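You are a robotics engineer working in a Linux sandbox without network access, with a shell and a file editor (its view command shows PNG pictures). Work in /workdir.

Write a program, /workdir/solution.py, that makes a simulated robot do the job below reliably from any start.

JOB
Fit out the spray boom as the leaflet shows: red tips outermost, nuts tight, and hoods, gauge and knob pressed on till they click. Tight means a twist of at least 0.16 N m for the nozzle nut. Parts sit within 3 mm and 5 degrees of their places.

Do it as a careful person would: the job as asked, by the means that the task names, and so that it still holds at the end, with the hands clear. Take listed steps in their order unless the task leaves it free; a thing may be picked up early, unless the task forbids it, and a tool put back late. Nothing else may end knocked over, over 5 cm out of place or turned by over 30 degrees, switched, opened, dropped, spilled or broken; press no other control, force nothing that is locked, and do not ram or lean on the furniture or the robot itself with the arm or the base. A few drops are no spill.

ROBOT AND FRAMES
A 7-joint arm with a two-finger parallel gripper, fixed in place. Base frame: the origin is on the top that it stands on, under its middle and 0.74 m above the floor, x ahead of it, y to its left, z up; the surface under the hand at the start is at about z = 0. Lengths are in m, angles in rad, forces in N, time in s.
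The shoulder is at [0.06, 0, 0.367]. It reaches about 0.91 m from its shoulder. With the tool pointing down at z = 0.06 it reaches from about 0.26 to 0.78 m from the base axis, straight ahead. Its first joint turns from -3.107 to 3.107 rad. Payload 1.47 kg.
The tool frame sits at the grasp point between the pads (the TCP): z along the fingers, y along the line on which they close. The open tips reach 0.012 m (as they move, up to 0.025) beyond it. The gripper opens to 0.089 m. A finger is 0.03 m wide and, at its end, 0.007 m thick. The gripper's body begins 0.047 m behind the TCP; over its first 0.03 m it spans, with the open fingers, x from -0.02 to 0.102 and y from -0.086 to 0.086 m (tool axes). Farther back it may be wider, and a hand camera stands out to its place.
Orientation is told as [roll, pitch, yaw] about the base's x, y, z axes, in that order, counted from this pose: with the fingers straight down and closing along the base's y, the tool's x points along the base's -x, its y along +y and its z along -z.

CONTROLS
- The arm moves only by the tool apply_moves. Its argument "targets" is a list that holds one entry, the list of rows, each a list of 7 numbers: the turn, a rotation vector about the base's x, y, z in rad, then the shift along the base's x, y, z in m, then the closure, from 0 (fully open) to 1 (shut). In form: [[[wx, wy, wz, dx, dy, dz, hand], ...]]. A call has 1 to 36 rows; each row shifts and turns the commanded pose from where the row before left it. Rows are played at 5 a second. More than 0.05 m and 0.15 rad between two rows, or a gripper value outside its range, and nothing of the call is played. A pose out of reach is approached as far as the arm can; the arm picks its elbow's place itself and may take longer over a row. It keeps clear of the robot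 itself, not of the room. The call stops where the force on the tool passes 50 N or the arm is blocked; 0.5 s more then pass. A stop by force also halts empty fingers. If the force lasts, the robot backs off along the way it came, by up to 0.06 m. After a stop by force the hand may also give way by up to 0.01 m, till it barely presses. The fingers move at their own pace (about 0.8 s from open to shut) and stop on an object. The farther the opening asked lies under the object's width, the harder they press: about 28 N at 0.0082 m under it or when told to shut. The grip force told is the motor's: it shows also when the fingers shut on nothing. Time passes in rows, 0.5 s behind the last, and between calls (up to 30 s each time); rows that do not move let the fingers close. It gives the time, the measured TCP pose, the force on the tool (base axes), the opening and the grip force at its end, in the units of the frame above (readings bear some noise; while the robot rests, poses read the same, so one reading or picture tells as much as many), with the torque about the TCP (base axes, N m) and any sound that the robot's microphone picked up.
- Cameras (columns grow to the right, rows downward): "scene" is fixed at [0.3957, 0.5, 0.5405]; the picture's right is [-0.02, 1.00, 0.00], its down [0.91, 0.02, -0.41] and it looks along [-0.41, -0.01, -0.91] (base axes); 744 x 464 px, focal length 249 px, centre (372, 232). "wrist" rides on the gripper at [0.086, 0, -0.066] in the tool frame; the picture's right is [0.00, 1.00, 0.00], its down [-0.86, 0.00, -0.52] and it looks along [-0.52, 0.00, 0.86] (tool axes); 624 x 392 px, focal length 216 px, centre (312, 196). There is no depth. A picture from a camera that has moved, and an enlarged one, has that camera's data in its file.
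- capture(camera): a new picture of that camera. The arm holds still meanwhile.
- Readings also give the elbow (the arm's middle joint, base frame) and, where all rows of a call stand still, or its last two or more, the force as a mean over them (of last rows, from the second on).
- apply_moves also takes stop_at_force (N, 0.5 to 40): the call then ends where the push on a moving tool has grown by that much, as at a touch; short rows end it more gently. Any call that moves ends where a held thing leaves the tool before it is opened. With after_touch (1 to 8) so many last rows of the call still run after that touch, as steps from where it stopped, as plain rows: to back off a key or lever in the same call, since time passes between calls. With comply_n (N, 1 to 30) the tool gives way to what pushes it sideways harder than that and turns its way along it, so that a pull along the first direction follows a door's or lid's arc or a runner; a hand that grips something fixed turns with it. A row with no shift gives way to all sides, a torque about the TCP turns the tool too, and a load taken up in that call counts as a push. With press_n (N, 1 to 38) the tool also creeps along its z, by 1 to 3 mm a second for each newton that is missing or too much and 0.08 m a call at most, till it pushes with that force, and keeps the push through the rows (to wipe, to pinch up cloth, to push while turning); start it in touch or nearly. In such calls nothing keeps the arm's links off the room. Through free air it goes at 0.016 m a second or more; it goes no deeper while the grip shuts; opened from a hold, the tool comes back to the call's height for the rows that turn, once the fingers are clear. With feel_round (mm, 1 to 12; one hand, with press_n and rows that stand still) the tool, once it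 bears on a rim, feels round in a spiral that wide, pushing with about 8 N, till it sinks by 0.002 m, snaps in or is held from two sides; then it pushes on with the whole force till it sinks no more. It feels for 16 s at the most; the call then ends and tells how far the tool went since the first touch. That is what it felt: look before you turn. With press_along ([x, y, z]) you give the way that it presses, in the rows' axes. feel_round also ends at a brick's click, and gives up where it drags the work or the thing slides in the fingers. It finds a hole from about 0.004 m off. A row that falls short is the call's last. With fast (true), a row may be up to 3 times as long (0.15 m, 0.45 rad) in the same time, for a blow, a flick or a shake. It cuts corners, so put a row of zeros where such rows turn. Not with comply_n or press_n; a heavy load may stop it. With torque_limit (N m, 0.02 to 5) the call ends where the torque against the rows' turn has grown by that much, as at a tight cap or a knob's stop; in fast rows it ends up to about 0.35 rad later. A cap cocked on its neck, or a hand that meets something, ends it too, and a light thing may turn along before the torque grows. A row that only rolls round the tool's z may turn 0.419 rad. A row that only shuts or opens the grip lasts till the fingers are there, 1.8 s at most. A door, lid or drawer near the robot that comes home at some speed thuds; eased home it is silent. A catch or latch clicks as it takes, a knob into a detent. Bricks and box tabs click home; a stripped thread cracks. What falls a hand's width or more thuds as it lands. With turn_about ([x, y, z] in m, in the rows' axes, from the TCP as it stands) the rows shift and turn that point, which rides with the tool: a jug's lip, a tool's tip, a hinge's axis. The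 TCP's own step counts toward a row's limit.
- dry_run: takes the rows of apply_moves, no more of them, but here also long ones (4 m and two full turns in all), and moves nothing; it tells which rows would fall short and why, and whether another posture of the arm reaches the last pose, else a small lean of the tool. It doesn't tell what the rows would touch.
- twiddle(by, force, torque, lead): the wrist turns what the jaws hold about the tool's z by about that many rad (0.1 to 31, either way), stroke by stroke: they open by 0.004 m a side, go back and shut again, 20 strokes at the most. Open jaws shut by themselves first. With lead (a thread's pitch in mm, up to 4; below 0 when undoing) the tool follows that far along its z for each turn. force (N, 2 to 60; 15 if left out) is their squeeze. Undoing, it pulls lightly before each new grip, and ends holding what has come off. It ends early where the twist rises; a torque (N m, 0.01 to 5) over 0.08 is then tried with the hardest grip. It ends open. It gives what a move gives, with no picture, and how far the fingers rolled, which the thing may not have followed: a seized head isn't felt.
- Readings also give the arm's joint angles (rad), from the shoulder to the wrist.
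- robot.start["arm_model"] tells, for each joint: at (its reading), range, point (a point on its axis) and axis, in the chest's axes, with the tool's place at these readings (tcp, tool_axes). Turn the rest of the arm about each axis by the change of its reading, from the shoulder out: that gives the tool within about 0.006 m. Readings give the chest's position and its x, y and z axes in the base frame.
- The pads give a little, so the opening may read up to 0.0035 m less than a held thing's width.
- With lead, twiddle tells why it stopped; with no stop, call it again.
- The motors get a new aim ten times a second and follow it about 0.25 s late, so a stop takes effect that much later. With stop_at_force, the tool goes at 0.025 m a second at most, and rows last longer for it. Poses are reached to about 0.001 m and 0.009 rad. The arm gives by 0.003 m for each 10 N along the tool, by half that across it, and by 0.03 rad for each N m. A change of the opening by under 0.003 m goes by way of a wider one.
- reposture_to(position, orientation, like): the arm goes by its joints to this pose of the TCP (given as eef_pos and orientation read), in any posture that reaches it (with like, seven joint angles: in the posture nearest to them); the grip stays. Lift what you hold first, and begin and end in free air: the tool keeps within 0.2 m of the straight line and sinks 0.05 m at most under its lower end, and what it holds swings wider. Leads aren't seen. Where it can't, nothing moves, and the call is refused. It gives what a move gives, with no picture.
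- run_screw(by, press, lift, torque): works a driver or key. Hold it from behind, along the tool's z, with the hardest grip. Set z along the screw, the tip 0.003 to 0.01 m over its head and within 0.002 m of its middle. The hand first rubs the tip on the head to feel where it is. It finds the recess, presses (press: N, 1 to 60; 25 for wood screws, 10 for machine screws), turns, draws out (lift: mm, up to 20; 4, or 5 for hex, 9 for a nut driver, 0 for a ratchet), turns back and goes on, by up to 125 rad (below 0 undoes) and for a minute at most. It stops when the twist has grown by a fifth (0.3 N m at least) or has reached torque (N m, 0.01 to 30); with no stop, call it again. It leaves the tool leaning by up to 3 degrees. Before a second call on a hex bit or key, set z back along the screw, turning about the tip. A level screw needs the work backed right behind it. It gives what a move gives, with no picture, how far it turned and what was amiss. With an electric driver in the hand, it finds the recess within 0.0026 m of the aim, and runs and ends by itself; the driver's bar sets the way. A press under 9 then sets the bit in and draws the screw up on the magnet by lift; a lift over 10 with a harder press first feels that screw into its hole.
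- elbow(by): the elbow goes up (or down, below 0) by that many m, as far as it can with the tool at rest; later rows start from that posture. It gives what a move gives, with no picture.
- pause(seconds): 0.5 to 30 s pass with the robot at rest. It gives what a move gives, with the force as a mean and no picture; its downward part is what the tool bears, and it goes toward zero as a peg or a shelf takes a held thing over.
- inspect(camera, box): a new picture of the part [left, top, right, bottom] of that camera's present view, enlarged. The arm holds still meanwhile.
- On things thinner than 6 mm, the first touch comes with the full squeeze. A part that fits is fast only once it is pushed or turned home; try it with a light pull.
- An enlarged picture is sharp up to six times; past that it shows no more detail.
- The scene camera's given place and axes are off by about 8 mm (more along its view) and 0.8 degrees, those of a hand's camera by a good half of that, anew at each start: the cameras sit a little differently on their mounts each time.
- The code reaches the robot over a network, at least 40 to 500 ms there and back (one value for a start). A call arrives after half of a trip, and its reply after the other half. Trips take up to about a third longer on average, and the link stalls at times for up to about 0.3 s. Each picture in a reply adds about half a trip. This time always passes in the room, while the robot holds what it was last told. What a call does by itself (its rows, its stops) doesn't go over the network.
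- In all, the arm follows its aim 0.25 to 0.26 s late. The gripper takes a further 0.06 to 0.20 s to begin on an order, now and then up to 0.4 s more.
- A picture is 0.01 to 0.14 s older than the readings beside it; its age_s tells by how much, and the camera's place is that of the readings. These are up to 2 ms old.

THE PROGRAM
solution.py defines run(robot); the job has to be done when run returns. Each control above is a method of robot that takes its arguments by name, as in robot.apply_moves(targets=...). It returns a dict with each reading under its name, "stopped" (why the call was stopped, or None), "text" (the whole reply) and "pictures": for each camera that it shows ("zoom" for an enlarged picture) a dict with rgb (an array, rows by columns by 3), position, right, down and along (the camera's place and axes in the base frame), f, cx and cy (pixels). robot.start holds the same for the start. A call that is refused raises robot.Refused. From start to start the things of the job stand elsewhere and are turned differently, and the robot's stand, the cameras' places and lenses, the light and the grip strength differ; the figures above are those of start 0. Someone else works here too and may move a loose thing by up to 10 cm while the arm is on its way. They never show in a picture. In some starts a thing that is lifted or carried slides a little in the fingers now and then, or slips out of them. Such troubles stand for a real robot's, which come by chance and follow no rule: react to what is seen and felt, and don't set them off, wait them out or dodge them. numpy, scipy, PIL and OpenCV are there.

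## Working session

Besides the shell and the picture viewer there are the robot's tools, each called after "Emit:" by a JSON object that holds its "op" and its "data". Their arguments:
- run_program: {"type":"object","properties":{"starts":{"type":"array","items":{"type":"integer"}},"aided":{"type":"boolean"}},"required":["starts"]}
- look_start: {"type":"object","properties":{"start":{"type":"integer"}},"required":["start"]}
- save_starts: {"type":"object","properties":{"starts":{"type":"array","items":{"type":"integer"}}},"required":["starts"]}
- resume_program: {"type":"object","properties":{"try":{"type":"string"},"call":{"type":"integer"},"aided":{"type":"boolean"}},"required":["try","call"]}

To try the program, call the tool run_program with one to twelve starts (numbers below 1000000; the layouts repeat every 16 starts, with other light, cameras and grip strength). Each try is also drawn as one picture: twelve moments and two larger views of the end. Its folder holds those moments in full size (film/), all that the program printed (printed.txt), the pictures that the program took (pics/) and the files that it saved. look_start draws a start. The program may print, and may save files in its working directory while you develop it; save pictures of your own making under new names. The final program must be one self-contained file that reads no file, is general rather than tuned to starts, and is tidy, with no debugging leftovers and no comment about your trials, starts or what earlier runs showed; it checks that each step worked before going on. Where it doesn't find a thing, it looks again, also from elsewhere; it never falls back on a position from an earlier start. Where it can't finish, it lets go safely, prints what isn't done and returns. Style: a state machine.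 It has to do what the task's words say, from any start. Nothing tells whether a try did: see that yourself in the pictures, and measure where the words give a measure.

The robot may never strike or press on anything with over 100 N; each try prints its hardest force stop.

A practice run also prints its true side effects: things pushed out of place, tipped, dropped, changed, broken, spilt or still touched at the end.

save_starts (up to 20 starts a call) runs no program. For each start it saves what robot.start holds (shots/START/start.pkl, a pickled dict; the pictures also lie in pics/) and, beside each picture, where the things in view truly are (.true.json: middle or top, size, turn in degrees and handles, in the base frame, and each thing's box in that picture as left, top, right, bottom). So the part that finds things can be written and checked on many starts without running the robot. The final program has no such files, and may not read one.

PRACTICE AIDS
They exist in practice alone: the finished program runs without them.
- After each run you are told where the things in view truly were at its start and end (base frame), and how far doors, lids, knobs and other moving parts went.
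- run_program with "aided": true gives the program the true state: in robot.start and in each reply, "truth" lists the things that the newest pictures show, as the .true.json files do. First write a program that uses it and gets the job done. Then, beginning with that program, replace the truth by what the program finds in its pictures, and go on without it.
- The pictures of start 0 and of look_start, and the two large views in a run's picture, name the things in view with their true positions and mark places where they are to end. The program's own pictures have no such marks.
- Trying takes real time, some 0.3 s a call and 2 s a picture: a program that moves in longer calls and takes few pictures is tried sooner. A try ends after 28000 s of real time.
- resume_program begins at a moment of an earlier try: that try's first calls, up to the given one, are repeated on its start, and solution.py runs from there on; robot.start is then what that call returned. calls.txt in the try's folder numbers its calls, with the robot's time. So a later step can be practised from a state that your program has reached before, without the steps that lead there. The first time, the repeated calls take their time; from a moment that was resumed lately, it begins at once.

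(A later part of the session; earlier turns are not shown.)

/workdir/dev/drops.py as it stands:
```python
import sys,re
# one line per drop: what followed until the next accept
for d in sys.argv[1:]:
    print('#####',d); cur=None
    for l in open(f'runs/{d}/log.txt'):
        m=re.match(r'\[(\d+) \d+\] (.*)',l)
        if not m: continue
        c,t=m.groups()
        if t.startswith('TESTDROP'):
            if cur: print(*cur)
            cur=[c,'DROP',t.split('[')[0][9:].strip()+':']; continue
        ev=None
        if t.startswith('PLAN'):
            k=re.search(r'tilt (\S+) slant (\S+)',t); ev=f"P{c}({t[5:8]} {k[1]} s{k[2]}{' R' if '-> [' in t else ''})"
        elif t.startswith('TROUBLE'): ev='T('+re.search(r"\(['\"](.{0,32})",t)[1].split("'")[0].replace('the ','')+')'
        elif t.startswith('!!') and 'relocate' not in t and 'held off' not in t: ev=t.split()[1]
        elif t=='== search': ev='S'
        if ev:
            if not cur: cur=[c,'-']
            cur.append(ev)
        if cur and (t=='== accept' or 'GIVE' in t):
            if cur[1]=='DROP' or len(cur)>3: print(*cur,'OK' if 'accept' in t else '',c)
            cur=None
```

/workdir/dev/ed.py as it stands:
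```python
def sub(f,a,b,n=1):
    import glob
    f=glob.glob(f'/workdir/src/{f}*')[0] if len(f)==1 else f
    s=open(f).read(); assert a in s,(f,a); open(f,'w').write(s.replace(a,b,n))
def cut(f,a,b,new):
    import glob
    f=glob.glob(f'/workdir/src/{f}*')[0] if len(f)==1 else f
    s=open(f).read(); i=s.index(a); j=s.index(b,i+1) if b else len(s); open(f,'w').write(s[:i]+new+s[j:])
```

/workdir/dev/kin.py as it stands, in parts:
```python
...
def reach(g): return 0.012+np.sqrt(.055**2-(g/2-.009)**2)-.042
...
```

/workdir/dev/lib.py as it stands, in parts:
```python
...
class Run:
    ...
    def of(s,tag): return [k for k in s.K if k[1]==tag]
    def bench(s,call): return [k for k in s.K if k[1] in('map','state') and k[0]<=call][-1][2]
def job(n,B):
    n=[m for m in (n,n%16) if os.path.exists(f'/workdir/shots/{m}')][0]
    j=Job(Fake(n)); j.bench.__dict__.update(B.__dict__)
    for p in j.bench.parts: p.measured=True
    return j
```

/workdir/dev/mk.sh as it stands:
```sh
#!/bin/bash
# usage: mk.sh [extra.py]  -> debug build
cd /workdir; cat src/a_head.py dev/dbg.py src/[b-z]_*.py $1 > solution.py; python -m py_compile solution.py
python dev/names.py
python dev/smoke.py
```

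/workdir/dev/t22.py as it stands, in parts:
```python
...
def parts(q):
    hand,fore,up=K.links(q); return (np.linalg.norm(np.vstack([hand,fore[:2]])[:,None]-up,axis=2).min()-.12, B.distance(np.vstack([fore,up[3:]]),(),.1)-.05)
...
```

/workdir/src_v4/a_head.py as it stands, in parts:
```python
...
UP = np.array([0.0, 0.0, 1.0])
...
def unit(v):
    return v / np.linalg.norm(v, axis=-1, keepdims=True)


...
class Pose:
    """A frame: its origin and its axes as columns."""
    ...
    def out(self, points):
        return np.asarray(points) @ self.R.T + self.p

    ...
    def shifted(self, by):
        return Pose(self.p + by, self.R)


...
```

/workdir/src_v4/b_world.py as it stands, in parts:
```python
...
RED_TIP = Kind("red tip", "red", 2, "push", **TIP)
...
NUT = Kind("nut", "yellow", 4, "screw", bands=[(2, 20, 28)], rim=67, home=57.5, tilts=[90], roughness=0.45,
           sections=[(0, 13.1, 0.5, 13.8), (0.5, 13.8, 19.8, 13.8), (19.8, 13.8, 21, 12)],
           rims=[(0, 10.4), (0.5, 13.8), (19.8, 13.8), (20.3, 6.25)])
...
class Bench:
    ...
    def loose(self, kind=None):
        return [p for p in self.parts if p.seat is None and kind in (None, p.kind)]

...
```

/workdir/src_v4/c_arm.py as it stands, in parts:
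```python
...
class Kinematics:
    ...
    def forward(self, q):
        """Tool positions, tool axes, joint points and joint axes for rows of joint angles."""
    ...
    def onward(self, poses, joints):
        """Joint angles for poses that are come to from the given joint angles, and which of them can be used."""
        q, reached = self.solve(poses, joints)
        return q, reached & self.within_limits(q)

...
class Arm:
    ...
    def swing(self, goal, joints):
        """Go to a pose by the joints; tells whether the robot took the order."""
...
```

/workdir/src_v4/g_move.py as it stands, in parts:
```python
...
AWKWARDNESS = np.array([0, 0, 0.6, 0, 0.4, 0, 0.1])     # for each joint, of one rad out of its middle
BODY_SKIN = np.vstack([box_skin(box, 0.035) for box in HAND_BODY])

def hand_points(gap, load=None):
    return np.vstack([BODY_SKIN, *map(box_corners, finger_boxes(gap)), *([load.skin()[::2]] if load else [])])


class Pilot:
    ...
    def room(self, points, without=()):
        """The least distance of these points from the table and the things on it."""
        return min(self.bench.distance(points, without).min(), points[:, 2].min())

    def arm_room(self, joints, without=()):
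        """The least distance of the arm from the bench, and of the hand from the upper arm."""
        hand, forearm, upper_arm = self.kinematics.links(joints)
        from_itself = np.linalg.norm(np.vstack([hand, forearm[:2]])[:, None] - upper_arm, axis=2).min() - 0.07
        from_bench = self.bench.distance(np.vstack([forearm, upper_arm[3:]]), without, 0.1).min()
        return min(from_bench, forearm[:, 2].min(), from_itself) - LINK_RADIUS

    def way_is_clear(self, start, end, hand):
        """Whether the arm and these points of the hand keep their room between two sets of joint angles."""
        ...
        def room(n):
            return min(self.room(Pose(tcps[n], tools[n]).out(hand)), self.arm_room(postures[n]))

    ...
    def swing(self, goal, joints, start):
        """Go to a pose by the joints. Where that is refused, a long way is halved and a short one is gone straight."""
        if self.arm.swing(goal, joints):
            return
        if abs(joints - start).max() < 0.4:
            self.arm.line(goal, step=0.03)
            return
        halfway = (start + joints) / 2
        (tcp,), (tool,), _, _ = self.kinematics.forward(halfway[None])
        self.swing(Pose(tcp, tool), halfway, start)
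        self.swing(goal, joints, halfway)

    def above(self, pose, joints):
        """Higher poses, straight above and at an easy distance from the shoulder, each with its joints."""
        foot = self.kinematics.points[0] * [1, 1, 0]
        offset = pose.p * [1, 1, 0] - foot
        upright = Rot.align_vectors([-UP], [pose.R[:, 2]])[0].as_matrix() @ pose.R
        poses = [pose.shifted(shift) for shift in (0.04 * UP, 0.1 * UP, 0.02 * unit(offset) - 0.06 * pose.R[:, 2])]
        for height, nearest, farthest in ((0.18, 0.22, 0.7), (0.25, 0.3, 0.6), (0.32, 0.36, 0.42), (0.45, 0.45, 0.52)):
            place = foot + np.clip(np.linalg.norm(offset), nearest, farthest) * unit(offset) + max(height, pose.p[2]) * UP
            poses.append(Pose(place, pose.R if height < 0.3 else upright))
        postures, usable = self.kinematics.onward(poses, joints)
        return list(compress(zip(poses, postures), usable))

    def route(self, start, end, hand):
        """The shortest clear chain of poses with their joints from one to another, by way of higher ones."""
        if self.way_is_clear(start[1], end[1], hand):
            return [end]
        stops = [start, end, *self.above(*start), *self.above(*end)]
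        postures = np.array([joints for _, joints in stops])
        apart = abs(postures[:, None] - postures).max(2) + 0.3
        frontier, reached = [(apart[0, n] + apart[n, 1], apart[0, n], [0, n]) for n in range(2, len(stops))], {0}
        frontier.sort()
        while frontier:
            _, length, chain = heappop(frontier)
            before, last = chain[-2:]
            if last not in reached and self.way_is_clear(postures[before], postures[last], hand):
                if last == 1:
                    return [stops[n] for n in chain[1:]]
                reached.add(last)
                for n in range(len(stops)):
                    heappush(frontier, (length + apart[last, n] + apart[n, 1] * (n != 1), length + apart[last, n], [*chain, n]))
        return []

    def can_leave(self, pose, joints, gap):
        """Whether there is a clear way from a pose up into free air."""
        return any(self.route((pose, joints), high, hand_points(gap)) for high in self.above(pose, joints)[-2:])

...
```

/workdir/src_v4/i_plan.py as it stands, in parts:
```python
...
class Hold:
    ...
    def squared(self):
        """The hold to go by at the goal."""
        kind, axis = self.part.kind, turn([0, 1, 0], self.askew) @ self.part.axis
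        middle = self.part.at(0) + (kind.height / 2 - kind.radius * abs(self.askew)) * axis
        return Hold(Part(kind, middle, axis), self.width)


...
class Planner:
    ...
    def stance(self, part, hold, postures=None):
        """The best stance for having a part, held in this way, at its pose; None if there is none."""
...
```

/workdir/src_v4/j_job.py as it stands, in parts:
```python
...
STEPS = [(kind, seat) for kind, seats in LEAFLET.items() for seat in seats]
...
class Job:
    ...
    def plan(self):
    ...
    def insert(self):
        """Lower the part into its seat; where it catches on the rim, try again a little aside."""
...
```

```bash
cd /workdir && export OMP_NUM_THREADS=1 OPENBLAS_NUM_THREADS=1 && cat > dev/t47.py <<'EOF'
from lib import *
import lib
def show(j,start,end,hand):
    P=j.pilot
    for nm,s in(('start',start),('end',end)):
        print(nm,s[0].p,s[1].round(2),'room',round(P.room(s[0].out(hand)),4),round(P.arm_room(s[1]),4))
        for a in P.above(*s): print('   ',a[0].p,a[1].round(2),round(P.room(a[0].out(hand)),4),round(P.arm_room(a[1]),4),P.way_is_clear(s[1],a[1],hand),P.way_is_clear(a[1],s[1],hand))
    print('route',len(P.route(start,end,hand)))
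r=Run('runs/026_start201'); S=[s for s in r.of('state') if s[0]<=550][-1]
j=job(201,S[2]); j.done={STEPS[i] for i in S[5]}; j.kind=NUT; j.part=j.bench.loose(NUT)[0]; j.plan()
q=[k for k in r.of('swing') if k[0]<=550][-1][3]; K=j.pilot.kinematics
(t,),(R,),_,_=K.forward(q[None]); p=Pose(np.array([0.2474,-0.0771,0.1576]),R); q=K.onward([p],q)[0][0]
show(j,(p,q),(j.stance.pose.shifted(sum(j.stance.way)),j.stance.joints),hand_points(.04))
r=Run('runs/026_start195'); S=[s for s in r.of('state') if s[0]<=291][-1]
j=job(195,S[2]); j.done={STEPS[i] for i in S[5]}; j.kind=RED_TIP; j.part=j.bench.loose(RED_TIP)[0]; j.plan()
q=[k for k in r.of('swing') if k[0]<=304][-1][3]; j.bench.parts.remove(j.part)
s=j.planner.stance(j.goal,j.hold.squared()); print(j.stance.joints)
show(j,(j.stance.pose.shifted(sum(j.stance.way)),q),(s.pose.shifted(sum(s.way)),s.joints),hand_points(.012,j.hold.part))
EOF
python dev/t47.py
```

```text
  # plan nut 0.0514
  # PLAN nut -> nozzle 2 tilt 0->0 slant 0 foot [0. 0. 6.] hc 0.05 lean 0 play 12 cost 0.00
start [ 0.2474 -0.0771  0.1576] [ 1.13  0.54 -1.84  2.76 -2.3  -0.73  0.53] room 0.0514 0.05
    [ 0.2474 -0.0771  0.1976] [ 1.21  0.73 -1.99  2.74 -2.3  -0.96  0.48] 0.06 0.05 True True
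    [ 0.2474 -0.0771  0.2576] [ 1.15  1.   -2.14  2.67 -2.32 -1.28  0.38] 0.06 0.05 True True
    [ 0.2659 -0.0846  0.2176] [ 1.15  0.78 -1.97  2.65 -2.3  -1.05  0.5 ] 0.06 0.05 True True
    [ 0.2635 -0.0837  0.18  ] [ 1.12  0.62 -1.85  2.69 -2.3  -0.85  0.54] 0.06 0.05 True True
    [ 0.3375 -0.1142  0.25  ] [ 0.91  0.77 -1.77  2.33 -2.3  -1.17  0.63] 0.06 0.05 True True
    [ 0.3929 -0.1371  0.32  ] [ 0.72  0.84 -1.73  1.98 -2.3  -1.42  0.71] 0.06 0.05 True True
end [ 0.2742 -0.2893  0.0808] [-0.93  0.24 -0.    2.64 -0.    0.26  0.01] room 0.0383 0.05
    [ 0.2742 -0.2893  0.1208] [-0.93  0.1   0.    2.65  0.    0.4   0.01] 0.06 0.05 True True
    [ 0.2742 -0.2893  0.1808] [-0.93 -0.1  -0.    2.63  0.    0.61  0.01] 0.06 0.05 True True
    [ 0.2861 -0.3053  0.1408] [-0.93  0.08  0.    2.58  0.    0.48  0.01] 0.06 0.05 True True
    [ 0.2742 -0.2893  0.18  ] [-0.93 -0.09 -0.    2.63  0.    0.61  0.01] 0.06 0.05 True True
    [ 0.2742 -0.2893  0.25  ] [-0.93 -0.26 -0.    2.55  0.    0.85  0.01] 0.06 0.05 True True
    [ 0.2742 -0.2893  0.32  ] [-0.93 -0.36 -0.    2.42  0.    1.08  0.01] 0.06 0.05 True True
    [ 0.3277 -0.3617  0.45  ] [-0.93 -0.09  0.    1.79  0.    1.44  0.01] 0.06 0.05 True True
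route 0
  # plan red tip 3.3548
  # PLAN red tip -> nozzle 1 tilt 0->0 slant -12 foot [-8.5  0.   9.5] hc 1.06 lean 12 play 12 cost 2.02
[-1.0821  0.3101  0.865   2.8467  2.3024 -0.424  -2.6921]
start [ 0.1746 -0.0889  0.0811] [-1.08  0.35  0.88  2.82  2.27 -0.44 -2.64] room 0.0167 0.05
    [ 0.1746 -0.0889  0.1211] [-1.66  0.42  1.47  2.84  2.3  -0.67 -2.68] 0.0145 0.05 True True
    [ 0.2028 -0.0992  0.1398] [-1.68  0.51  1.5   2.73  2.3  -0.81 -2.71] 0.0444 0.05 True True
    [ 0.2338 -0.1347  0.18  ] [-1.79  0.7   1.6   2.58  2.25 -1.07 -2.77] 0.06 0.05 True True
end [ 0.2968 -0.1202  0.1315] [-0.47 -0.1  -0.    2.79  0.    0.66  0.  ] room 0.0276 0.05
    [ 0.2968 -0.1202  0.1715] [-0.47 -0.24 -0.    2.76  0.    0.82  0.  ] 0.06 0.05 True True
    [ 0.2968 -0.1202  0.2315] [-0.47 -0.4  -0.    2.69  0.    1.06  0.  ] 0.06 0.05 True True
    [ 0.3258 -0.135   0.1902] [-0.47 -0.18 -0.    2.64  0.    0.89  0.  ] 0.06 0.05 True True
    [ 0.2968 -0.1202  0.18  ] [-0.47 -0.26 -0.    2.76  0.    0.86  0.  ] 0.06 0.05 True True
    [ 0.3274 -0.1358  0.25  ] [-0.47 -0.31 -0.    2.56  0.    1.1   0.  ] 0.06 0.05 True True
    [ 0.3809 -0.1629  0.32  ] [-0.47 -0.36  0.    2.42 -0.    1.08  0.  ] 0.06 0.05 True True
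    [ 0.4612 -0.2036  0.45  ] [-0.47 -0.09  0.    1.79 -0.    1.44  0.  ] 0.06 0.05 True True
route 2
```

```bash
cd /workdir && export OMP_NUM_THREADS=1 OPENBLAS_NUM_THREADS=1 && cat > /tmp/e.py <<'EOF'
import sys; sys.path.insert(0,'dev')
from ed import *
cut('g','    def above(self','    def route(self','''    def stop_at(self, joints):
        (tcp,), (tool,), _, _ = self.kinematics.forward(joints[None])
        return Pose(tcp, tool), joints

    def hub(self, pose):
        """A high and easy pose with its joints, on the same side of the shoulder as the given one."""
        x, y, _ = pose.p - self.kinematics.points[0]
        return self.stop_at(np.r_[np.clip(np.arctan2(y, x), -2.3, 2.3), EASY_POSTURE])

    def above(self, pose, joints):
        """Higher poses, straight above and at an easy distance from the shoulder, each with its joints."""
        foot = self.kinematics.points[0] * [1, 1, 0]
        offset = pose.p * [1, 1, 0] - foot
        upright = Rot.align_vectors([-UP], [pose.R[:, 2]])[0].as_matrix() @ pose.R
        poses = [pose.shifted(shift) for shift in (0.04 * UP, 0.1 * UP, 0.02 * unit(offset) - 0.06 * pose.R[:, 2])]
        for height, nearest, farthest in ((0.18, 0.22, 0.7), (0.25, 0.3, 0.6), (0.32, 0.36, 0.42), (0.45, 0.45, 0.52)):
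            place = foot + np.clip(np.linalg.norm(offset), nearest, farthest) * unit(offset) + max(height, pose.p[2]) * UP
            poses.append(Pose(place, pose.R if height < 0.3 else upright))
        postures, usable = self.kinematics.onward(poses, joints)
        return [*compress(zip(poses, postures), usable), self.hub(pose)]

''')
sub('g','''        (tcp,), (tool,), _, _ = self.kinematics.forward(halfway[None])
        self.swing(Pose(tcp, tool), halfway, start)
''','''        self.swing(*self.stop_at(halfway), start)
''')
sub('g','return any(self.route((pose, joints), high, hand_points(gap)) for high in self.above(pose, joints)[-2:])','return bool(self.route((pose, joints), self.hub(pose), hand_points(gap)))')
sub('g','BODY_SKIN =','EASY_POSTURE = (-0.09, 0, 1.79, 0, 1.44, 0)            # from the second joint on\nBODY_SKIN =')
EOF
python /tmp/e.py; python dev/t47.py | grep -E "route|PLAN"; (python dev/t42.py 017_start99 017_start100 017_start101 026_start201 026_start196 > /tmp/a.txt & python dev/t42.py 017_start107 017_start111 018_start121 026_start197 > /tmp/b.txt; wait; cat /tmp/a.txt /tmp/b.txt)
```

```text
  # PLAN nut -> nozzle 2 tilt 0->0 slant 0 foot [0. 0. 6.] hc 0.05 lean 0 play 12 cost 0.00
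route 0
  # PLAN red tip -> nozzle 1 tilt 0->0 slant -12 foot [-8.5  0.   9.5] hc 1.06 lean 12 play 12 cost 2.02
route 2
Still running in the background as job /tmp/bash_jobs.1000/04fe49b597df (pid 8078).
```

```bash
cd /workdir && kill -- -$(cat /tmp/bash_jobs.1000/04fe49b597df/pid); cat /tmp/a.txt /tmp/b.txt; export OMP_NUM_THREADS=1 OPENBLAS_NUM_THREADS=1 && cat > dev/t48.py <<'EOF'
from lib import *
r=Run('runs/026_start201'); S=[s for s in r.of('state') if s[0]<=550][-1]
j=job(201,S[2]); P=j.pilot; hand=hand_points(.04)
for a in ([0.72,0.84,-1.73,1.98,-2.3,-1.42,0.71],[1.15,1.,-2.14,2.67,-2.32,-1.28,0.38]):
    a=np.array(a); b=P.hub(P.stop_at(a)[0])[1]
    for q in np.linspace(a,b,9):
        p=P.stop_at(q)[0]; print(q.round(2),p.p.round(2),p.R[:,2].round(2),round(P.room(p.out(hand)),3),round(P.arm_room(q),3))
for k in r.of('swing'):
    if 520<k[0]<562: print(k[0],k[2].round(2),k[3].round(2))
EOF
python dev/t48.py
```

```text
017_start107 s0.0 s0.0 s0.0 s0.0 r7.2(3s) r0.5 b0.5 b0.5 n0.1 n0.1 n0.1 n0.1 h0.4 h0.1 h0.1 h0.1 g0.1 k0.1
017_start111 s0.0 s0.0 s0.6 s0.1 r0.8 r2.1(28s) b0.8(5s) b0.5 n0.1 n0.1 n1.3 n0.1 h0.1 h0.1 h0.1 h0.1 g0.1 k0.6
[ 0.72  0.84 -1.73  1.98 -2.3  -1.42  0.71] [ 0.39 -0.14  0.32] [-0.    0.01 -1.  ] 0.06 0.05
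[ 0.58  0.72 -1.51  1.96 -2.01 -1.06  0.62] [ 0.5  -0.18  0.29] [ 0.36 -0.08 -0.93] 0.013 0.05
[ 0.44  0.61 -1.3   1.93 -1.72 -0.7   0.53] [ 0.59 -0.24  0.3 ] [ 0.61 -0.24 -0.75] 0.016 0.05
[ 0.3   0.49 -1.08  1.91 -1.44 -0.35  0.44] [ 0.64 -0.3   0.35] [ 0.68 -0.46 -0.58] -0.021 0.05
[ 0.16  0.38 -0.86  1.88 -1.15  0.01  0.36] [ 0.64 -0.36  0.39] [ 0.57 -0.64 -0.51] -0.064 0.05
[ 0.03  0.26 -0.65  1.86 -0.86  0.37  0.27] [ 0.61 -0.39  0.42] [ 0.37 -0.71 -0.6 ] -0.059 0.05
[-0.11  0.14 -0.43  1.84 -0.57  0.73  0.18] [ 0.56 -0.37  0.42] [ 0.2  -0.59 -0.78] -0.035 0.05
[-0.25  0.03 -0.22  1.81 -0.29  1.08  0.09] [ 0.52 -0.29  0.43] [ 0.09 -0.33 -0.94] 0.02 0.05
[-0.39 -0.09  0.    1.79  0.    1.44  0.  ] [ 0.48 -0.17  0.45] [ 0. -0. -1.] 0.06 0.05
[ 1.15  1.   -2.14  2.67 -2.32 -1.28  0.38] [ 0.25 -0.08  0.26] [-0.01 -0.01 -1.  ] 0.06 0.05
[ 0.96  0.86 -1.87  2.56 -2.03 -0.94  0.33] [ 0.33 -0.16  0.22] [ 0.15 -0.2  -0.97] 0.06 0.05
[ 0.76  0.73 -1.6   2.45 -1.74 -0.6   0.29] [ 0.41 -0.23  0.19] [ 0.28 -0.38 -0.88] -0.002 0.05
[ 0.57  0.59 -1.34  2.34 -1.45 -0.26  0.24] [ 0.48 -0.3   0.2 ] [ 0.33 -0.55 -0.77] -0.025 0.05
[ 0.38  0.45 -1.07  2.23 -1.16  0.08  0.19] [ 0.51 -0.34  0.23] [ 0.26 -0.66 -0.7 ] -0.028 0.05
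[ 0.18  0.32 -0.8   2.12 -0.87  0.42  0.14] [ 0.52 -0.37  0.27] [ 0.12 -0.67 -0.74] 0.001 0.05
[-0.01  0.18 -0.54  2.01 -0.58  0.76  0.09] [ 0.51 -0.35  0.32] [ 0.   -0.53 -0.85] -0.001 0.05
[-0.2   0.05 -0.27  1.9  -0.29  1.1   0.05] [ 0.5  -0.28  0.37] [-0.02 -0.29 -0.96] 0.035 0.05
[-0.4  -0.09  0.    1.79  0.    1.44  0.  ] [ 0.48 -0.17  0.45] [ 0. -0. -1.] 0.06 0.05
534 [ 0.36  0.05 -0.92  2.88 -1.15 -0.07  0.27] [ 0.18  0.04 -0.74  2.87 -1.18 -0.05  0.3 ]
535 [ 1.12  0.62 -1.85  2.69 -2.3  -0.85  0.54] [ 1.11  0.66 -1.86  2.7  -2.27 -0.87  0.51]
536 [ 1.09  0.5  -1.78  2.76 -2.3  -0.68  0.53] [ 1.09  0.53 -1.78  2.77 -2.27 -0.7   0.5 ]
544 [ 1.18  0.63 -1.92  2.75 -2.3  -0.84  0.51] [ 1.17  0.66 -1.92  2.76 -2.28 -0.85  0.48]
554 [-0.89 -0.21 -0.04  3.07  0.11  0.04 -0.17] [-0.88 -0.21 -0.06  3.08  0.09  0.03 -0.15]
558 [-1.04 -0.09  0.04  2.83 -1.26  0.1  -2.17] [-0.87 -0.09 -0.14  2.83 -1.27  0.11 -2.17]
```

```bash
cd /workdir && export OMP_NUM_THREADS=1 OPENBLAS_NUM_THREADS=1 && cat > dev/t48.py <<'EOF'
from lib import *
import lib
cases=[]
for d in sorted(glob.glob('runs/026*')+glob.glob('runs/025*')+glob.glob('runs/01[78]*')):
    r=Run(d); seen=[]
    for k in r.of('swing'):
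        if abs(k[3][4])>2 and k[0]>r.of('map')[0][0] and all(abs(k[3]-s).max()>.6 for s in seen):
            seen.append(k[3]); cases.append((d,k[0],job(int(d.split('start')[1]),r.bench(k[0])),k[3]))
print(len(cases)); hand=hand_points(.04)
for ep in [(-0.09,0,1.79,0,1.44,0),(-0.4,0,2.1,0,1.,0),(-0.4,0,1.7,0,1.,0),(-0.4,0,1.4,0,1.5,0),(-0.45,0,1.1,0,1.5,0),(-0.2,0,1.,0,1.5,0)]:
    lib.EASY_POSTURE=ep; t=time.time(); res=[]
    for d,c,j,q in cases:
        P=j.pilot; s=P.stop_at(q); res.append(len(P.route(s,P.hub(s[0]),hand)))
    print(ep,P.stop_at(np.r_[0,ep])[0].p.round(2),''.join(map(str,res)),round(time.time()-t,1),flush=True)
EOF
timeout 500 python dev/t48.py
```

```text
28
(-0.09, 0, 1.79, 0, 1.44, 0) [ 0.51 -0.    0.45] 0111122111211321031221100002 8.0
(-0.4, 0, 2.1, 0, 1.0, 0) [ 0.52 -0.    0.5 ] 1111121111211211021221120001 5.1
(-0.4, 0, 1.7, 0, 1.0, 0) [ 0.54 -0.    0.72] 1111121111211221001211100001 6.5
(-0.4, 0, 1.4, 0, 1.5, 0) [ 0.45 -0.    0.76] 1111121111211221021221100001 4.5
(-0.45, 0, 1.1, 0, 1.5, 0) [ 0.37 -0.    0.9 ] 1111121111201221001211100001 4.3
(-0.2, 0, 1.0, 0, 1.5, 0) [ 0.48 -0.    0.85] 0111101111201221001211100001 6.0
```

```bash
cd /workdir && export OMP_NUM_THREADS=1 OPENBLAS_NUM_THREADS=1 && cat > /tmp/e.py <<'EOF'
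import sys; sys.path.insert(0,'dev')
from ed import *
sub('g','(-0.09, 0, 1.79, 0, 1.44, 0)            #','(-0.4, 0, 2.1, 0, 1, 0)                  #')
sub('g','return bool(self.route((pose, joints), self.hub(pose), hand_points(gap)))','return any(self.route((pose, joints), high, hand_points(gap)) for high in self.above(pose, joints)[-2:])')
cut('dev/t48.py','for ep in',None,'''for d,c,j,q in cases:
    P=j.pilot; s=P.stop_at(q)
    if not P.route(s,P.hub(s[0]),hand):
        print(d,c,s[0].p,s[0].R[:,2].round(2),q.round(2),P.room(s[0].out(hand)),P.arm_room(q))
        for a in P.above(*s): print('   ',a[0].p,a[1].round(2),round(P.room(a[0].out(hand)),4),round(P.arm_room(a[1]),4),P.way_is_clear(s[1],a[1],hand))
''')
EOF
python /tmp/e.py; timeout 500 python dev/t48.py
```

```text
28
runs/026_start195 294 [ 0.2338 -0.135   0.1801] [-0.2  -0.03 -0.98] [-1.8   0.73  1.61  2.58  2.23 -1.09 -2.75] 0.06 0.05
    [ 0.2338 -0.135   0.2201] [-1.89  0.81  1.77  2.55  2.28 -1.25 -2.76] 0.06 0.05 True
    [ 0.2338 -0.135   0.2801] [-1.89  1.01  1.97  2.5   2.31 -1.53 -2.66] 0.06 0.05 True
    [ 0.2618 -0.1454  0.2388] [-1.79  0.86  1.74  2.43  2.27 -1.34 -2.76] 0.06 0.05 True
    [ 0.2338 -0.135   0.1801] [-1.8   0.7   1.6   2.58  2.25 -1.07 -2.77] 0.06 0.05 True
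    [ 0.2969 -0.184   0.25  ] [-1.69  0.99  1.68  2.24  2.17 -1.49 -2.81] 0.06 0.05 True
    [ 0.4217 -0.2809  0.4993] [-0.66 -0.4   0.    2.1   0.    1.    0.  ] 0.06 0.05 False
runs/026_start201 239 [ 0.2473 -0.0775  0.1562] [-0.  0. -1.] [ 1.11  0.56 -1.82  2.76 -2.28 -0.74  0.5 ] 0.06 0.05
    [ 0.2473 -0.0775  0.1962] [ 1.19  0.72 -1.98  2.74 -2.3  -0.95  0.48] 0.06 0.05 True
    [ 0.2473 -0.0775  0.2562] [ 1.14  0.99 -2.14  2.67 -2.31 -1.28  0.37] 0.06 0.05 True
    [ 0.2658 -0.0853  0.2162] [ 1.14  0.77 -1.96  2.65 -2.3  -1.04  0.5 ] 0.06 0.05 True
    [ 0.2633 -0.0841  0.18  ] [ 1.11  0.62 -1.84  2.68 -2.3  -0.85  0.54] 0.06 0.05 True
    [ 0.3372 -0.1148  0.25  ] [ 0.91  0.77 -1.76  2.32 -2.3  -1.17  0.62] 0.06 0.05 True
    [ 0.3927 -0.1378  0.32  ] [ 0.72  0.84 -1.73  1.98 -2.3  -1.42  0.71] 0.06 0.05 True
    [ 0.4832 -0.1753  0.4996] [-0.39 -0.4   0.    2.1   0.    1.    0.  ] 0.06 0.05 False
runs/026_start201 246 [ 0.1795 -0.0876  0.1201] [-0.23  0.39 -0.89] [ 0.15  0.74 -1.15  2.59 -2.32 -0.97 -0.16] 0.009113993954742217 0.05
    [ 0.1795 -0.0876  0.1601] [ 0.36  0.87 -1.43  2.62 -2.3  -1.18 -0.25] 0.0383 0.0448 True
    [ 0.1795 -0.0876  0.2201] [ 0.48  1.12 -1.73  2.63 -2.35 -1.49 -0.4 ] 0.0383 0.0233 True
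    [ 0.2094 -0.1226  0.1737] [ 0.28  0.94 -1.41  2.45 -2.31 -1.3  -0.21] 0.06 0.05 True
    [ 0.2374 -0.1302  0.18  ] [ 0.28  0.93 -1.37  2.35 -2.3  -1.34 -0.12] 0.06 0.05 True
    [ 0.3502 -0.2131  0.32  ] [ 0.48  0.84 -1.73  1.98 -2.3  -1.42  0.14] 0.06 0.05 True
    [ 0.4291 -0.2712  0.4996] [-0.63 -0.4   0.    2.1   0.    1.    0.  ] 0.06 0.05 False
runs/026_start201 320 [ 0.3925 -0.138   0.3199] [-0. -0. -1.] [ 0.72  0.83 -1.72  1.97 -2.31 -1.4   0.72] 0.06 0.05
    [ 0.3925 -0.138   0.3599] [ 0.7   0.88 -1.82  1.9  -2.3  -1.54  0.69] 0.06 0.05 True
    [ 0.3925 -0.138   0.3199] [ 0.72  0.85 -1.73  1.98 -2.3  -1.42  0.71] 0.06 0.05 True
    [ 0.3925 -0.138   0.3199] [ 0.72  0.85 -1.73  1.98 -2.3  -1.42  0.71] 0.06 0.05 True
    [ 0.3926 -0.138   0.32  ] [ 0.72  0.84 -1.73  1.98 -2.3  -1.42  0.71] 0.06 0.05 True
    [ 0.4831 -0.1756  0.4996] [-0.39 -0.4   0.    2.1   0.    1.    0.  ] 0.06 0.05 False
```

```bash
cd /workdir && export OMP_NUM_THREADS=1 OPENBLAS_NUM_THREADS=1 && cat > /tmp/e.py <<'EOF'
import sys; sys.path.insert(0,'dev')
from ed import *
sub('g','''        return [*compress(zip(poses, postures), usable), self.hub(pose)]
''','''        unflipping = [self.stop_at(joints + lift) for joints in postures[usable][-2:] if abs(joints[4]) > 2
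                      for lift in [-joints * [0, 1, 0, 0, 0, 0, 0]]]
        return [*unflipping, *compress(zip(poses, postures), usable), self.hub(pose)]
''')
cut('dev/t48.py','for d,c,j,q in cases',None,'''for d,c,j,q in cases:
    P=j.pilot; s=P.stop_at(q); R=P.route(s,P.hub(s[0]),hand); print(len(R),end=' ')
    if d[-3:] in('201','195'): print([(a.p.round(2),b.round(1)) for a,b in R[:-1]])
''')
EOF
python /tmp/e.py; timeout 500 python dev/t48.py;  cat > /tmp/e.py <<'EOF'
import sys; sys.path.insert(0,'dev')
from ed import *
cut('g','        unflipping =','        return [*unfl','''        unflipping = self.kinematics.postures(poses[3:5]) if abs(joints[4]) > 2 else []
''')
EOF
python /tmp/e.py; timeout 500 python dev/t48.py
```

```text
28
1 1 1 1 1 2 1 1 1 1 2 1 1 2 1 1 2 [(array([ 0.21, -0.23,  0.28]), array([-1.8,  0. ,  1.6,  2.6,  2.2, -1.1, -2.8]))]
2 [(array([ 0.17, -0.09,  0.12]), array([-1.7,  0.4,  1.5,  2.8,  2.3, -0.7, -2.7]))]
1 2 2 1 1 2 2 [(array([ 0.37, -0.07,  0.34]), array([ 0.9,  0. , -1.8,  2.3, -2.3, -1.2,  0.6]))]
2 [(array([ 0.33, -0.1 ,  0.36]), array([ 0.3,  0. , -1.4,  2.4, -2.3, -1.3, -0.1]))]
0 []
1 28
1 1 1 1 1 2 1 1 1 1 2 1 1 2 1 1 2 [(array([ 0.3 , -0.18,  0.25]), array([-0.6, -0.4,  0. ,  2.6, -0.2,  1.1, -0.6]))]
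2 [(array([ 0.17, -0.09,  0.12]), array([-1.7,  0.4,  1.5,  2.8,  2.3, -0.7, -2.7]))]
1 2 2 1 1 2 2 [(array([ 0.34, -0.11,  0.25]), array([-0.4, -0.5, -0. ,  2.7,  0. ,  0.9, -1.6]))]
3 [(array([ 0.18, -0.09,  0.22]), array([ 0.5,  1.1, -1.7,  2.6, -2.3, -1.5, -0.4])), (array([ 0.24, -0.13,  0.18]), array([-0.7, -0.2, -0. ,  2.7,  0.1,  1.1, -2.3]))]
0 []
1 
```

```bash
cd /workdir && export OMP_NUM_THREADS=1 OPENBLAS_NUM_THREADS=1 && cat > /tmp/e.py <<'EOF'
import sys; sys.path.insert(0,'dev')
from ed import *
cut('g','        unflipping =','    def route(self','''        raised = [self.stop_at(q * [1, 0, 1, 1, 1, 1, 1]) for q in postures[usable][-2:] if abs(q[4]) > 2]
        return [*raised, *compress(zip(poses, postures), usable), self.hub(pose)]

''')
sub('g','''"""Higher poses, straight above and at an easy distance from the shoulder, each with its joints."""''','''"""Higher poses with their joints: where a flipped wrist can turn back, straight above, and in easy reach."""''')
EOF
python /tmp/e.py; python dev/t47.py | grep -E "route"; (timeout 500 python dev/t42.py 017_start99 026_start201 > /tmp/a.txt & timeout 500 python dev/t42.py 018_start121 026_start197 026_start196 > /tmp/b.txt; wait; cat /tmp/a.txt /tmp/b.txt); dev/mk.sh dev/x_drop.py
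```

```text
route 2
route 2
017_start99 s0.0 s0.4 s0.4 s0.0 r3.4(40s) r1.2 b1.5(22s) b0.5 n0.1 n0.4 n0.4 n0.1 h0.7 h0.1 h0.1 h0.1 g0.4 k1.1(7s)
026_start201 s0.0 s0.0 s0.2 s0.3 r1.3 r4.7(61s) b0.5 b0.5 n0.2 n0.2 n0.3 n0.1 h0.4 h0.1 h0.1 h1.0 g0.1 k0.2
018_start121 s0.2 s0.1 s0.1 s0.3 r1.4 r4.7(56s) b0.5 b0.5 n0.3
026_start197 s0.1 s0.1 s0.0 s0.0 r6.6S(4s) r1.1 b0.5 b1.0(12s) n0.1 n0.5 n0.5 n0.3(5s) h0.1 h0.1 h0.1 h0.1 g0.1 k0.9(7s)
026_start196 s1.2(4s) s0.3 s0.0 s0.1 r6.0S r0.5 b0.5 b0.5 n0.1 n0.1 n0.4 n0.6 h0.1 h0.1 h0.1 h0.4 g0.1 k0.5
smoke ok
```

Emit:
{"op": "run_program", "data": {"starts": [208,210,211,215,220,221], "aided": true}}

```text
start 208: the program ran to its end; ended at 1823 s after 1117 calls; force stops 0; side effects: none; picture: runs/027_start208/film.png
truly, at the start (base frame, m): gauze strainer middle [0.435, 0.566, 0.013], turned -162.0 degrees; red spray tip middle [0.09, 0.33, 0.01], turned 85.0 degrees; gauze strainer middle [0.188, 0.745, 0.013], turned 49.0 degrees; blue spray tip middle [0.278, 0.463, 0.01], turned 63.0 degrees; gauze strainer middle [0.277, 0.352, 0.013], turned -41.0 degrees; blue spray tip middle [0.332, 0.006, 0.01], turned 34.0 degrees; gauze strainer middle [0.156, 0.345, 0.013], turned -23.0 degrees; red spray tip middle [0.275, 0.221, 0.01], turned 106.0 degrees; nozzle nut middle [0.407, 0.682, 0.011], turned -34.0 degrees; drift hood middle [0.337, 0.58, 0.025], turned 124.0 degrees; nozzle nut middle [0.154, 0.701, 0.011], turned -168.0 degrees; drift hood middle [0.113, 0.426, 0.025], turned 133.0 degrees; nozzle nut middle [0.266, -0.221, 0.011], turned 39.0 degrees; drift hood middle [0.378, -0.055, 0.025], turned -90.0 degrees; nozzle nut middle [0.224, -0.165, 0.011], turned -176.0 degrees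; drift hood middle [0.289, -0.083, 0.025], turned -106.0 degrees
truly, at the end (base frame, m): red spray tip middle [0.331, 0.489, 0.077], turned 64.0 degrees; blue spray tip middle [0.221, 0.976, 0.009], turned 35.0 degrees; blue spray tip middle [0.331, 0.209, 0.077], turned 159.0 degrees; gauze strainer middle [0.331, 0.349, 0.06], turned -52.0 degrees; red spray tip middle [0.331, 0.069, 0.077], turned 83.0 degrees; nozzle nut middle [0.331, 0.49, 0.069], turned -34.0 degrees; drift hood middle [0.408, 0.629, 0.024], turned 141.0 degrees; nozzle nut middle [0.206, 0.633, 0.011], turned -156.0 degrees; drift hood middle [0.331, 0.49, 0.068], turned 1.0 degrees; nozzle nut middle [0.331, 0.07, 0.069], turned 118.0 degrees; drift hood middle [0.331, 0.07, 0.068], turned -100.0 degrees; drift hood middle [0.331, 0.21, 0.068], turned -52.0 degrees; pressure gauge middle [0.317, 0.21, 0.093], turned 0.0 degrees; tap knob middle [0.411, 0.28, 0.065], turned 81.0 degrees; boom pipe middle [0.394, 0.28, 0.041], turned -90.0 degrees; leaflet middle [0.615, 0.238, 0.133], turned -85.0 degrees
[554] GIVE UP blue tip
[1066] GIVE UP gauge
The boom is fitted out.

start 210: the program ran to its end; ended at 1929 s after 925 calls; force stops 0; side effects: none; picture: runs/027_start210/film.png
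truly, at the start (base frame, m): gauze strainer middle [0.509, 0.346, 0.013], turned -9.0 degrees; red spray tip middle [0.134, -0.194, 0.01], turned -73.0 degrees; gauze strainer middle [0.32, 0.289, 0.013], turned -104.0 degrees; blue spray tip middle [0.487, 0.165, 0.01], turned 151.0 degrees; gauze strainer middle [0.716, 0.205, 0.013], turned -119.0 degrees; gauze strainer middle [0.432, 0.107, 0.013], turned 134.0 degrees; red spray tip middle [0.385, -0.318, 0.01], turned -153.0 degrees; nozzle nut middle [0.659, 0.274, 0.011], turned -86.0 degrees; drift hood middle [0.81, 0.217, 0.025], turned 72.0 degrees; nozzle nut middle [0.461, 0.397, 0.011], turned -103.0 degrees; drift hood middle [0.55, 0.444, 0.025], turned -169.0 degrees; nozzle nut middle [0.147, -0.28, 0.011], turned 25.0 degrees; drift hood middle [0.206, -0.219, 0.025], turned 106.0 degrees; nozzle nut middle [0.179, 0.067, 0.011], turned 170.0 degrees; drift hood middle [0.076, -0.312, 0.025], turned -75.0 degrees; pressure gauge middle [0.371, 0.187, 0.018], turned -166.0 degrees
truly, at the end (base frame, m): blue spray tip middle [0.382, -0.015, 0.077], turned -141.0 degrees; blue spray tip middle [0.48, 0.085, 0.077], turned 9.0 degrees; red spray tip middle [0.283, -0.114, 0.077], turned 2.0 degrees; drift hood middle [0.81, 0.217, 0.025], turned 72.0 degrees; nozzle nut middle [0.481, 0.084, 0.068], turned 112.0 degrees; drift hood middle [0.55, 0.444, 0.025], turned -169.0 degrees; nozzle nut middle [0.382, -0.015, 0.068], turned -3.0 degrees; drift hood middle [0.198, -0.226, 0.025], turned 108.0 degrees; nozzle nut middle [0.283, -0.114, 0.068], turned 20.0 degrees; drift hood middle [0.248, -0.18, 0.025], turned -27.0 degrees; pressure gauge middle [0.373, 0.198, 0.015], turned -174.0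 degrees; tap knob middle [0.488, -0.022, 0.065], turned -124.0 degrees; boom pipe middle [0.476, -0.01, 0.041], turned -135.0 degrees; leaflet middle [0.656, -0.152, 0.133], turned -133.0 degrees
[815] GIVE UP hood
[815] GIVE UP hood
[815] GIVE UP hood
[815] GIVE UP hood
[865] GIVE UP gauge
The boom is fitted out.

start 211: the program ran to its end; ended at 2690 s after 1271 calls; force stops 0; side effects: none; picture: runs/027_start211/film.png
truly, at the start (base frame, m): gauze strainer middle [0.602, 0.247, 0.013], turned 165.0 degrees; red spray tip middle [0.402, 0.071, 0.01], turned -4.0 degrees; gauze strainer middle [0.424, 0.33, 0.013], turned -140.0 degrees; blue spray tip middle [0.345, 0.23, 0.01], turned 35.0 degrees; gauze strainer middle [0.71, 0.204, 0.013], turned -79.0 degrees; gauze strainer middle [0.393, 0.248, 0.013], turned 20.0 degrees; nozzle nut middle [0.413, 0.383, 0.011], turned -48.0 degrees; drift hood middle [0.695, 0.326, 0.025], turned 44.0 degrees; nozzle nut middle [0.495, 0.175, 0.011], turned 48.0 degrees; drift hood middle [0.776, 0.235, 0.025], turned -122.0 degrees; nozzle nut middle [0.34, -0.341, 0.011], turned -69.0 degrees; drift hood middle [0.187, -0.206, 0.025], turned 128.0 degrees; nozzle nut middle [0.088, -0.15, 0.011], turned -24.0 degrees; drift hood middle [0.167, -0.325, 0.025], turned -61.0 degrees; pressure gauge middle [0.431, 0.127, 0.018], turned 81.0 degrees; tap knob middle [0.452, -0.066, 0.01], turned -117.0 degrees
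truly, at the end (base frame, m): red spray tip middle [0.58, 0.183, 0.077], turned -124.0 degrees; blue spray tip middle [0.481, 0.084, 0.077], turned 9.0 degrees; blue spray tip middle [0.382, -0.014, 0.077], turned 80.0 degrees; nozzle nut middle [0.58, 0.183, 0.069], turned -55.0 degrees; drift hood middle [0.481, 0.085, 0.068], turned 24.0 degrees; nozzle nut middle [0.481, 0.085, 0.069], turned 165.0 degrees; drift hood middle [0.58, 0.183, 0.068], turned -119.0 degrees; nozzle nut middle [0.282, -0.113, 0.068], turned -109.0 degrees; drift hood middle [0.382, -0.014, 0.068], turned -177.0 degrees; nozzle nut middle [0.382, -0.014, 0.069], turned 52.0 degrees; drift hood middle [0.282, -0.113, 0.068], turned -13.0 degrees; pressure gauge middle [0.431, 0.035, 0.064], turned -113.0 degrees; tap knob middle [0.488, -0.022, 0.065], turned 90.0 degrees; boom pipe middle [0.476, -0.009, 0.041], turned -135.0 degrees; leaflet middle [0.603, -0.215, 0.133], turned -144.0 degrees
The boom is fitted out.

start 215: the program ran to its end; ended at 1963 s after 990 calls; force stops 0; side effects: none; picture: runs/027_start215/film.png
truly, at the start (base frame, m): gauze strainer middle [0.694, -0.317, 0.013], turned -177.0 degrees; red spray tip middle [0.107, -0.365, 0.01], turned 79.0 degrees; gauze strainer middle [0.475, -0.224, 0.013], turned 179.0 degrees; blue spray tip middle [0.525, -0.061, 0.01], turned -149.0 degrees; gauze strainer middle [0.651, -0.246, 0.013], turned 2.0 degrees; gauze strainer middle [0.589, -0.037, 0.013], turned 121.0 degrees; red spray tip middle [0.273, -0.229, 0.01], turned -60.0 degrees; nozzle nut middle [0.78, -0.129, 0.011], turned 21.0 degrees; drift hood middle [0.653, -0.174, 0.025], turned 148.0 degrees; nozzle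 nut middle [0.331, -0.216, 0.011], turned -161.0 degrees; drift hood middle [0.682, -0.396, 0.025], turned -47.0 degrees; nozzle nut middle [0.091, -0.263, 0.011], turned -139.0 degrees; drift hood middle [0.018, -0.412, 0.025], turned -33.0 degrees; nozzle nut middle [-0.058, -0.182, 0.011], turned 12.0 degrees; drift hood middle [0.009, -0.32, 0.025], turned -108.0 degrees; pressure gauge middle [0.397, -0.082, 0.018], turned -25.0 degrees
truly, at the end (base frame, m): blue spray tip middle [0.45, -0.28, 0.077], turned -150.0 degrees; blue spray tip middle [0.31, -0.28, 0.077], turned -161.0 degrees; nozzle nut middle [0.45, -0.28, 0.068], turned 97.0 degrees; drift hood middle [0.45, -0.28, 0.068], turned -24.0 degrees; nozzle nut middle [0.17, -0.279, 0.068], turned -120.0 degrees; drift hood middle [0.17, -0.279, 0.068], turned 0.0 degrees; nozzle nut middle [0.31, -0.28, 0.068], turned 49.0 degrees; drift hood middle [0.31, -0.28, 0.068], turned -61.0 degrees; pressure gauge middle [0.38, -0.28, 0.064], turned -46.0 degrees; tap knob middle [0.38, -0.36, 0.065], turned -7.0 degrees; boom pipe middle [0.38, -0.343, 0.041], turned 180.0 degrees; leaflet middle [0.284, -0.592, 0.133], turned -175.0 degrees
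The boom is fitted out.

start 220: the program ran to its end; ended at 1892 s after 1075 calls; force stops 1, the hardest at 50 N; side effects: none; picture: runs/027_start220/film.png
truly, at the start (base frame, m): gauze strainer middle [0.3, -0.082, 0.013], turned 0.0 degrees; red spray tip middle [0.326, 0.092, 0.01], turned -39.0 degrees; gauze strainer middle [0.586, 0.075, 0.013], turned 178.0 degrees; blue spray tip middle [0.451, 0.064, 0.01], turned -10.0 degrees; gauze strainer middle [0.208, -0.149, 0.013], turned 87.0 degrees; blue spray tip middle [0.396, 0.004, 0.01], turned 173.0 degrees; gauze strainer middle [0.53, 0.108, 0.013], turned -142.0 degrees; nozzle nut middle [0.527, 0.168, 0.011], turned 21.0 degrees; drift hood middle [0.294, 0.183, 0.025], turned 5.0 degrees; nozzle nut middle [0.544, 0.338, 0.011], turned 27.0 degrees; drift hood middle [0.656, 0.336, 0.025], turned 102.0 degrees; nozzle nut middle [0.146, -0.32, 0.011], turned 59.0 degrees; drift hood middle [0.347, -0.441, 0.025], turned -131.0 degrees; nozzle nut middle [-0.008, -0.306, 0.011], turned -173.0 degrees; drift hood middle [0.177, -0.524, 0.025], turned -63.0 degrees; pressure gauge middle [0.213, 0.055, 0.018], turned 36.0 degrees
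truly, at the end (base frame, m): red spray tip middle [0.51, 0.043, 0.077], turned -60.0 degrees; nozzle nut middle [0.51, 0.043, 0.069], turned -19.0 degrees; drift hood middle [0.51, 0.043, 0.068], turned -27.0 degrees; nozzle nut middle [0.411, -0.056, 0.069], turned -42.0 degrees; drift hood middle [0.411, -0.056, 0.068], turned 39.0 degrees; drift hood middle [0.212, -0.254, 0.069], turned -155.0 degrees; drift hood middle [0.311, -0.155, 0.068], turned -17.0 degrees; pressure gauge middle [0.361, -0.105, 0.064], turned 5.0 degrees; tap knob middle [0.306, -0.158, 0.096], turned -72.0 degrees
[1074] GIVE UP knob
The boom is fitted out.

start 221: the program ran to its end; ended at 1794 s after 1007 calls; force stops 0; side effects: none; picture: runs/027_start221/film.png
truly, at the start (base frame, m): gauze strainer middle [0.285, 0.382, 0.013], turned -14.0 degrees; red spray tip middle [0.157, 0.253, 0.01], turned -178.0 degrees; gauze strainer middle [0.418, 0.499, 0.013], turned -94.0 degrees; blue spray tip middle [0.281, 0.285, 0.01], turned -30.0 degrees; gauze strainer middle [0.076, 0.555, 0.013], turned -49.0 degrees; blue spray tip middle [0.262, -0.281, 0.01], turned -26.0 degrees; gauze strainer middle [0.28, 0.242, 0.013], turned -109.0 degrees; red spray tip middle [0.247, 0.142, 0.01], turned -123.0 degrees; nozzle nut middle [0.432, 0.637, 0.011], turned 24.0 degrees; drift hood middle [0.148, 0.516, 0.025], turned -176.0 degrees; nozzle nut middle [0.247, 0.458, 0.011], turned -66.0 degrees; drift hood middle [0.212, 0.734, 0.025], turned 35.0 degrees; nozzle nut middle [0.581, -0.125, 0.011], turned 26.0 degrees; drift hood middle [0.446, -0.136, 0.025], turned 11.0 degrees; nozzle nut middle [0.352, -0.089, 0.011], turned -10.0 degrees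; drift hood middle [0.221, -0.119, 0.025], turned 103.0 degrees
truly, at the end (base frame, m): red spray tip middle [0.33, 0.44, 0.077], turned 140.0 degrees; blue spray tip middle [0.33, 0.3, 0.077], turned 15.0 degrees; blue spray tip middle [0.33, 0.16, 0.077], turned 166.0 degrees; red spray tip middle [0.33, 0.02, 0.077], turned -121.0 degrees; nozzle nut middle [0.33, 0.44, 0.068], turned -37.0 degrees; drift hood middle [0.33, 0.3, 0.068], turned 145.0 degrees; nozzle nut middle [0.33, 0.3, 0.068], turned -129.0 degrees; drift hood middle [0.33, 0.44, 0.068], turned -33.0 degrees; nozzle nut middle [0.33, 0.16, 0.068], turned -15.0 degrees; drift hood middle [0.33, 0.02, 0.068], turned 4.0 degrees; nozzle nut middle [0.33, 0.02, 0.068], turned -70.0 degrees; drift hood middle [0.33, 0.16, 0.068], turned 169.0 degrees; pressure gauge middle [0.33, 0.23, 0.064], turned 58.0 degrees; tap knob middle [0.41, 0.23, 0.065], turned 38.0 degrees; boom pipe middle [0.393, 0.23, 0.041], turned -90.0 degrees; leaflet middle [0.63, 0.33, 0.133], turned -80.0 degrees
The boom is fitted out.
```

```bash
cd /workdir; python dev/drops.py 027_start208 027_start210 027_start211 027_start215 027_start220 027_start221 | grep -E "###|DROP|GIVE|T\(" | sed 's/T(test drop) //' | cut -c1-330
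```

```text
##### 027_start208
121 DROP strainer: S P144(str 0->0 s12) OK 177
187 DROP strainer: S P201(str 0->0 s0) OK 229
311 DROP red tip: OK 328
381 DROP blue tip: S P395(blu 41->0 s-12) changed forget forget P411(blu 0->0 s0) OK 441
444 - forget S T(no way to grip part) forget forget forget S GIVE  554
590 DROP nut: P601(nut 0->0 s12) OK 641
658 DROP nut: P662(nut 0->0 s0) OK 698
767 DROP hood: P771(hoo 0->0 s0) T(part has slipped out of ) forget not S P798(hoo 77->0 s66) OK 827
845 DROP hood: S P859(hoo 77->0 s-66) OK 889
934 DROP gauge: S forget S S forget GIVE  1066
1077 DROP knob: S P1092(kno 47->0 s-48) OK 1116
##### 027_start210
126 DROP strainer: OK 143
157 DROP strainer: OK 174
248 - P248(red 0->0 s0) T(part has slipped out of ) S P269(red 104->0 s102)
281 DROP red tip: S P305(red 104->104 s-102 R) P344(red 104->0 s-42) OK 377
434 DROP blue tip: S P455(blu 41->0 s-36) changed P468(blu 42->0 s24) OK 501
572 DROP nut: S P586(nut 0->0 s-18) OK 627
647 DROP nut: S P661(nut 0->0 s0) OK 697
801 DROP hood: S T(no place to look from) T(no place to look from) T(no place to look from) T(no place to look from) GIVE  815
815 - T(no place to look from) T(no place to look from) T(no place to look from) T(no place to look from) T(no place to look from) GIVE  815
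815 - T(no place to look from) T(no place to look from) T(no place to look from) T(no place to look from) T(no place to look from) GIVE  815
815 - T(no place to look from) T(no place to look from) T(no place to look from) T(no place to look from) T(no place to look from) GIVE  815
822 - P822(gau 0->0 s0) changed T(no way to grip part) T(no way to grip part) T(no way to grip part) T(no way to grip part) GIVE  865
883 DROP knob: S P897(kno 3->0 s0) OK 924
##### 027_start211
126 DROP strainer: S P140(str 0->0 s0) OK 167
178 DROP strainer: S P199(nut 0->0 s0 R) P215(str 84->84 s-84 R) P238(str 83->0 s48) OK 272
368 DROP red tip: S P384(red 104->0 s-12 R) P414(red 106->0 s-42) OK 448
502 DROP blue tip: S P517(blu 104->0 s102) OK 547
608 DROP nut: S P622(nut 0->0 s0) OK 657
684 DROP nut: forget not S P707(gau 0->0 s0 R) P723(nut 180->90 s-114 R) P752(nut 90->0 s-60) OK 795
917 DROP hood: OK 934
948 DROP hood: OK 964
1029 DROP gauge: S forget P1050(gau 90->0 s84) T(something is under fingers) forget P1078(gau 90->0 s54) T(part does not go in) forget P1133(gau 180->90 s-120 R) changed forget P1154(gau 180->90 s144 R) forget P1194(gau 90->0 s-24) OK 1218
1235 DROP knob: S P1249(kno 0->0 s0) OK 1270
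##### 027_start215
120 DROP strainer: forget not S P140(str 0->0 s0) OK 167
182 DROP strainer: OK 199
286 DROP red tip: S P300(red 41->0 s-12) changed P325(red 44->0 s-36) OK 354
406 DROP blue tip: S P420(blu 104->0 s0 R) P445(blu 104->0 s102) OK 474
537 DROP nut: forget not S P564(nut 90->0 s-42) OK 602
612 DROP nut: S P626(nut 90->0 s78) OK 669
796 DROP hood: OK 812
824 DROP hood: OK 842
896 DROP gauge: OK 913
931 DROP knob: forget not S P951(kno 90->0 s-48) nudges OK 989
##### 027_start220
128 DROP strainer: S P143(str 0->0 s0) OK 171
181 DROP strainer: S P195(str 0->0 s-6) OK 222
312 DROP red tip: OK 329
382 DROP blue tip: S P403(blu 104->0 s102) OK 432
498 DROP nut: S P512(nut 90->0 s-60) OK 550
562 DROP nut: S P577(nut 0->0 s0) OK 613
724 DROP hood: S P738(hoo 0->0 s0) OK 758
771 DROP hood: OK 787
857 DROP gauge: S P872(gau 0->0 s-12) OK 895
907 DROP knob: S T(arm was stopped on its way () S GIVE  1074
##### 027_start221
123 DROP strainer: OK 140
151 DROP strainer: S P165(str 0->0 s0) OK 194
293 DROP red tip: OK 310
365 DROP blue tip: S P379(blu 104->0 s-42) OK 415
488 DROP nut: S P502(nut 180->90 s-126 R) P533(nut 83->0 s-54) OK 583
596 DROP nut: S P610(nut 90->0 s84) OK 652
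779 DROP hood: S P794(hoo 0->0 s0) OK 823
835 DROP hood: OK 851
915 DROP gauge: S P929(gau 0->0 s0) OK 950
967 DROP knob: S P983(kno 0->0 s-6) OK 1006
```

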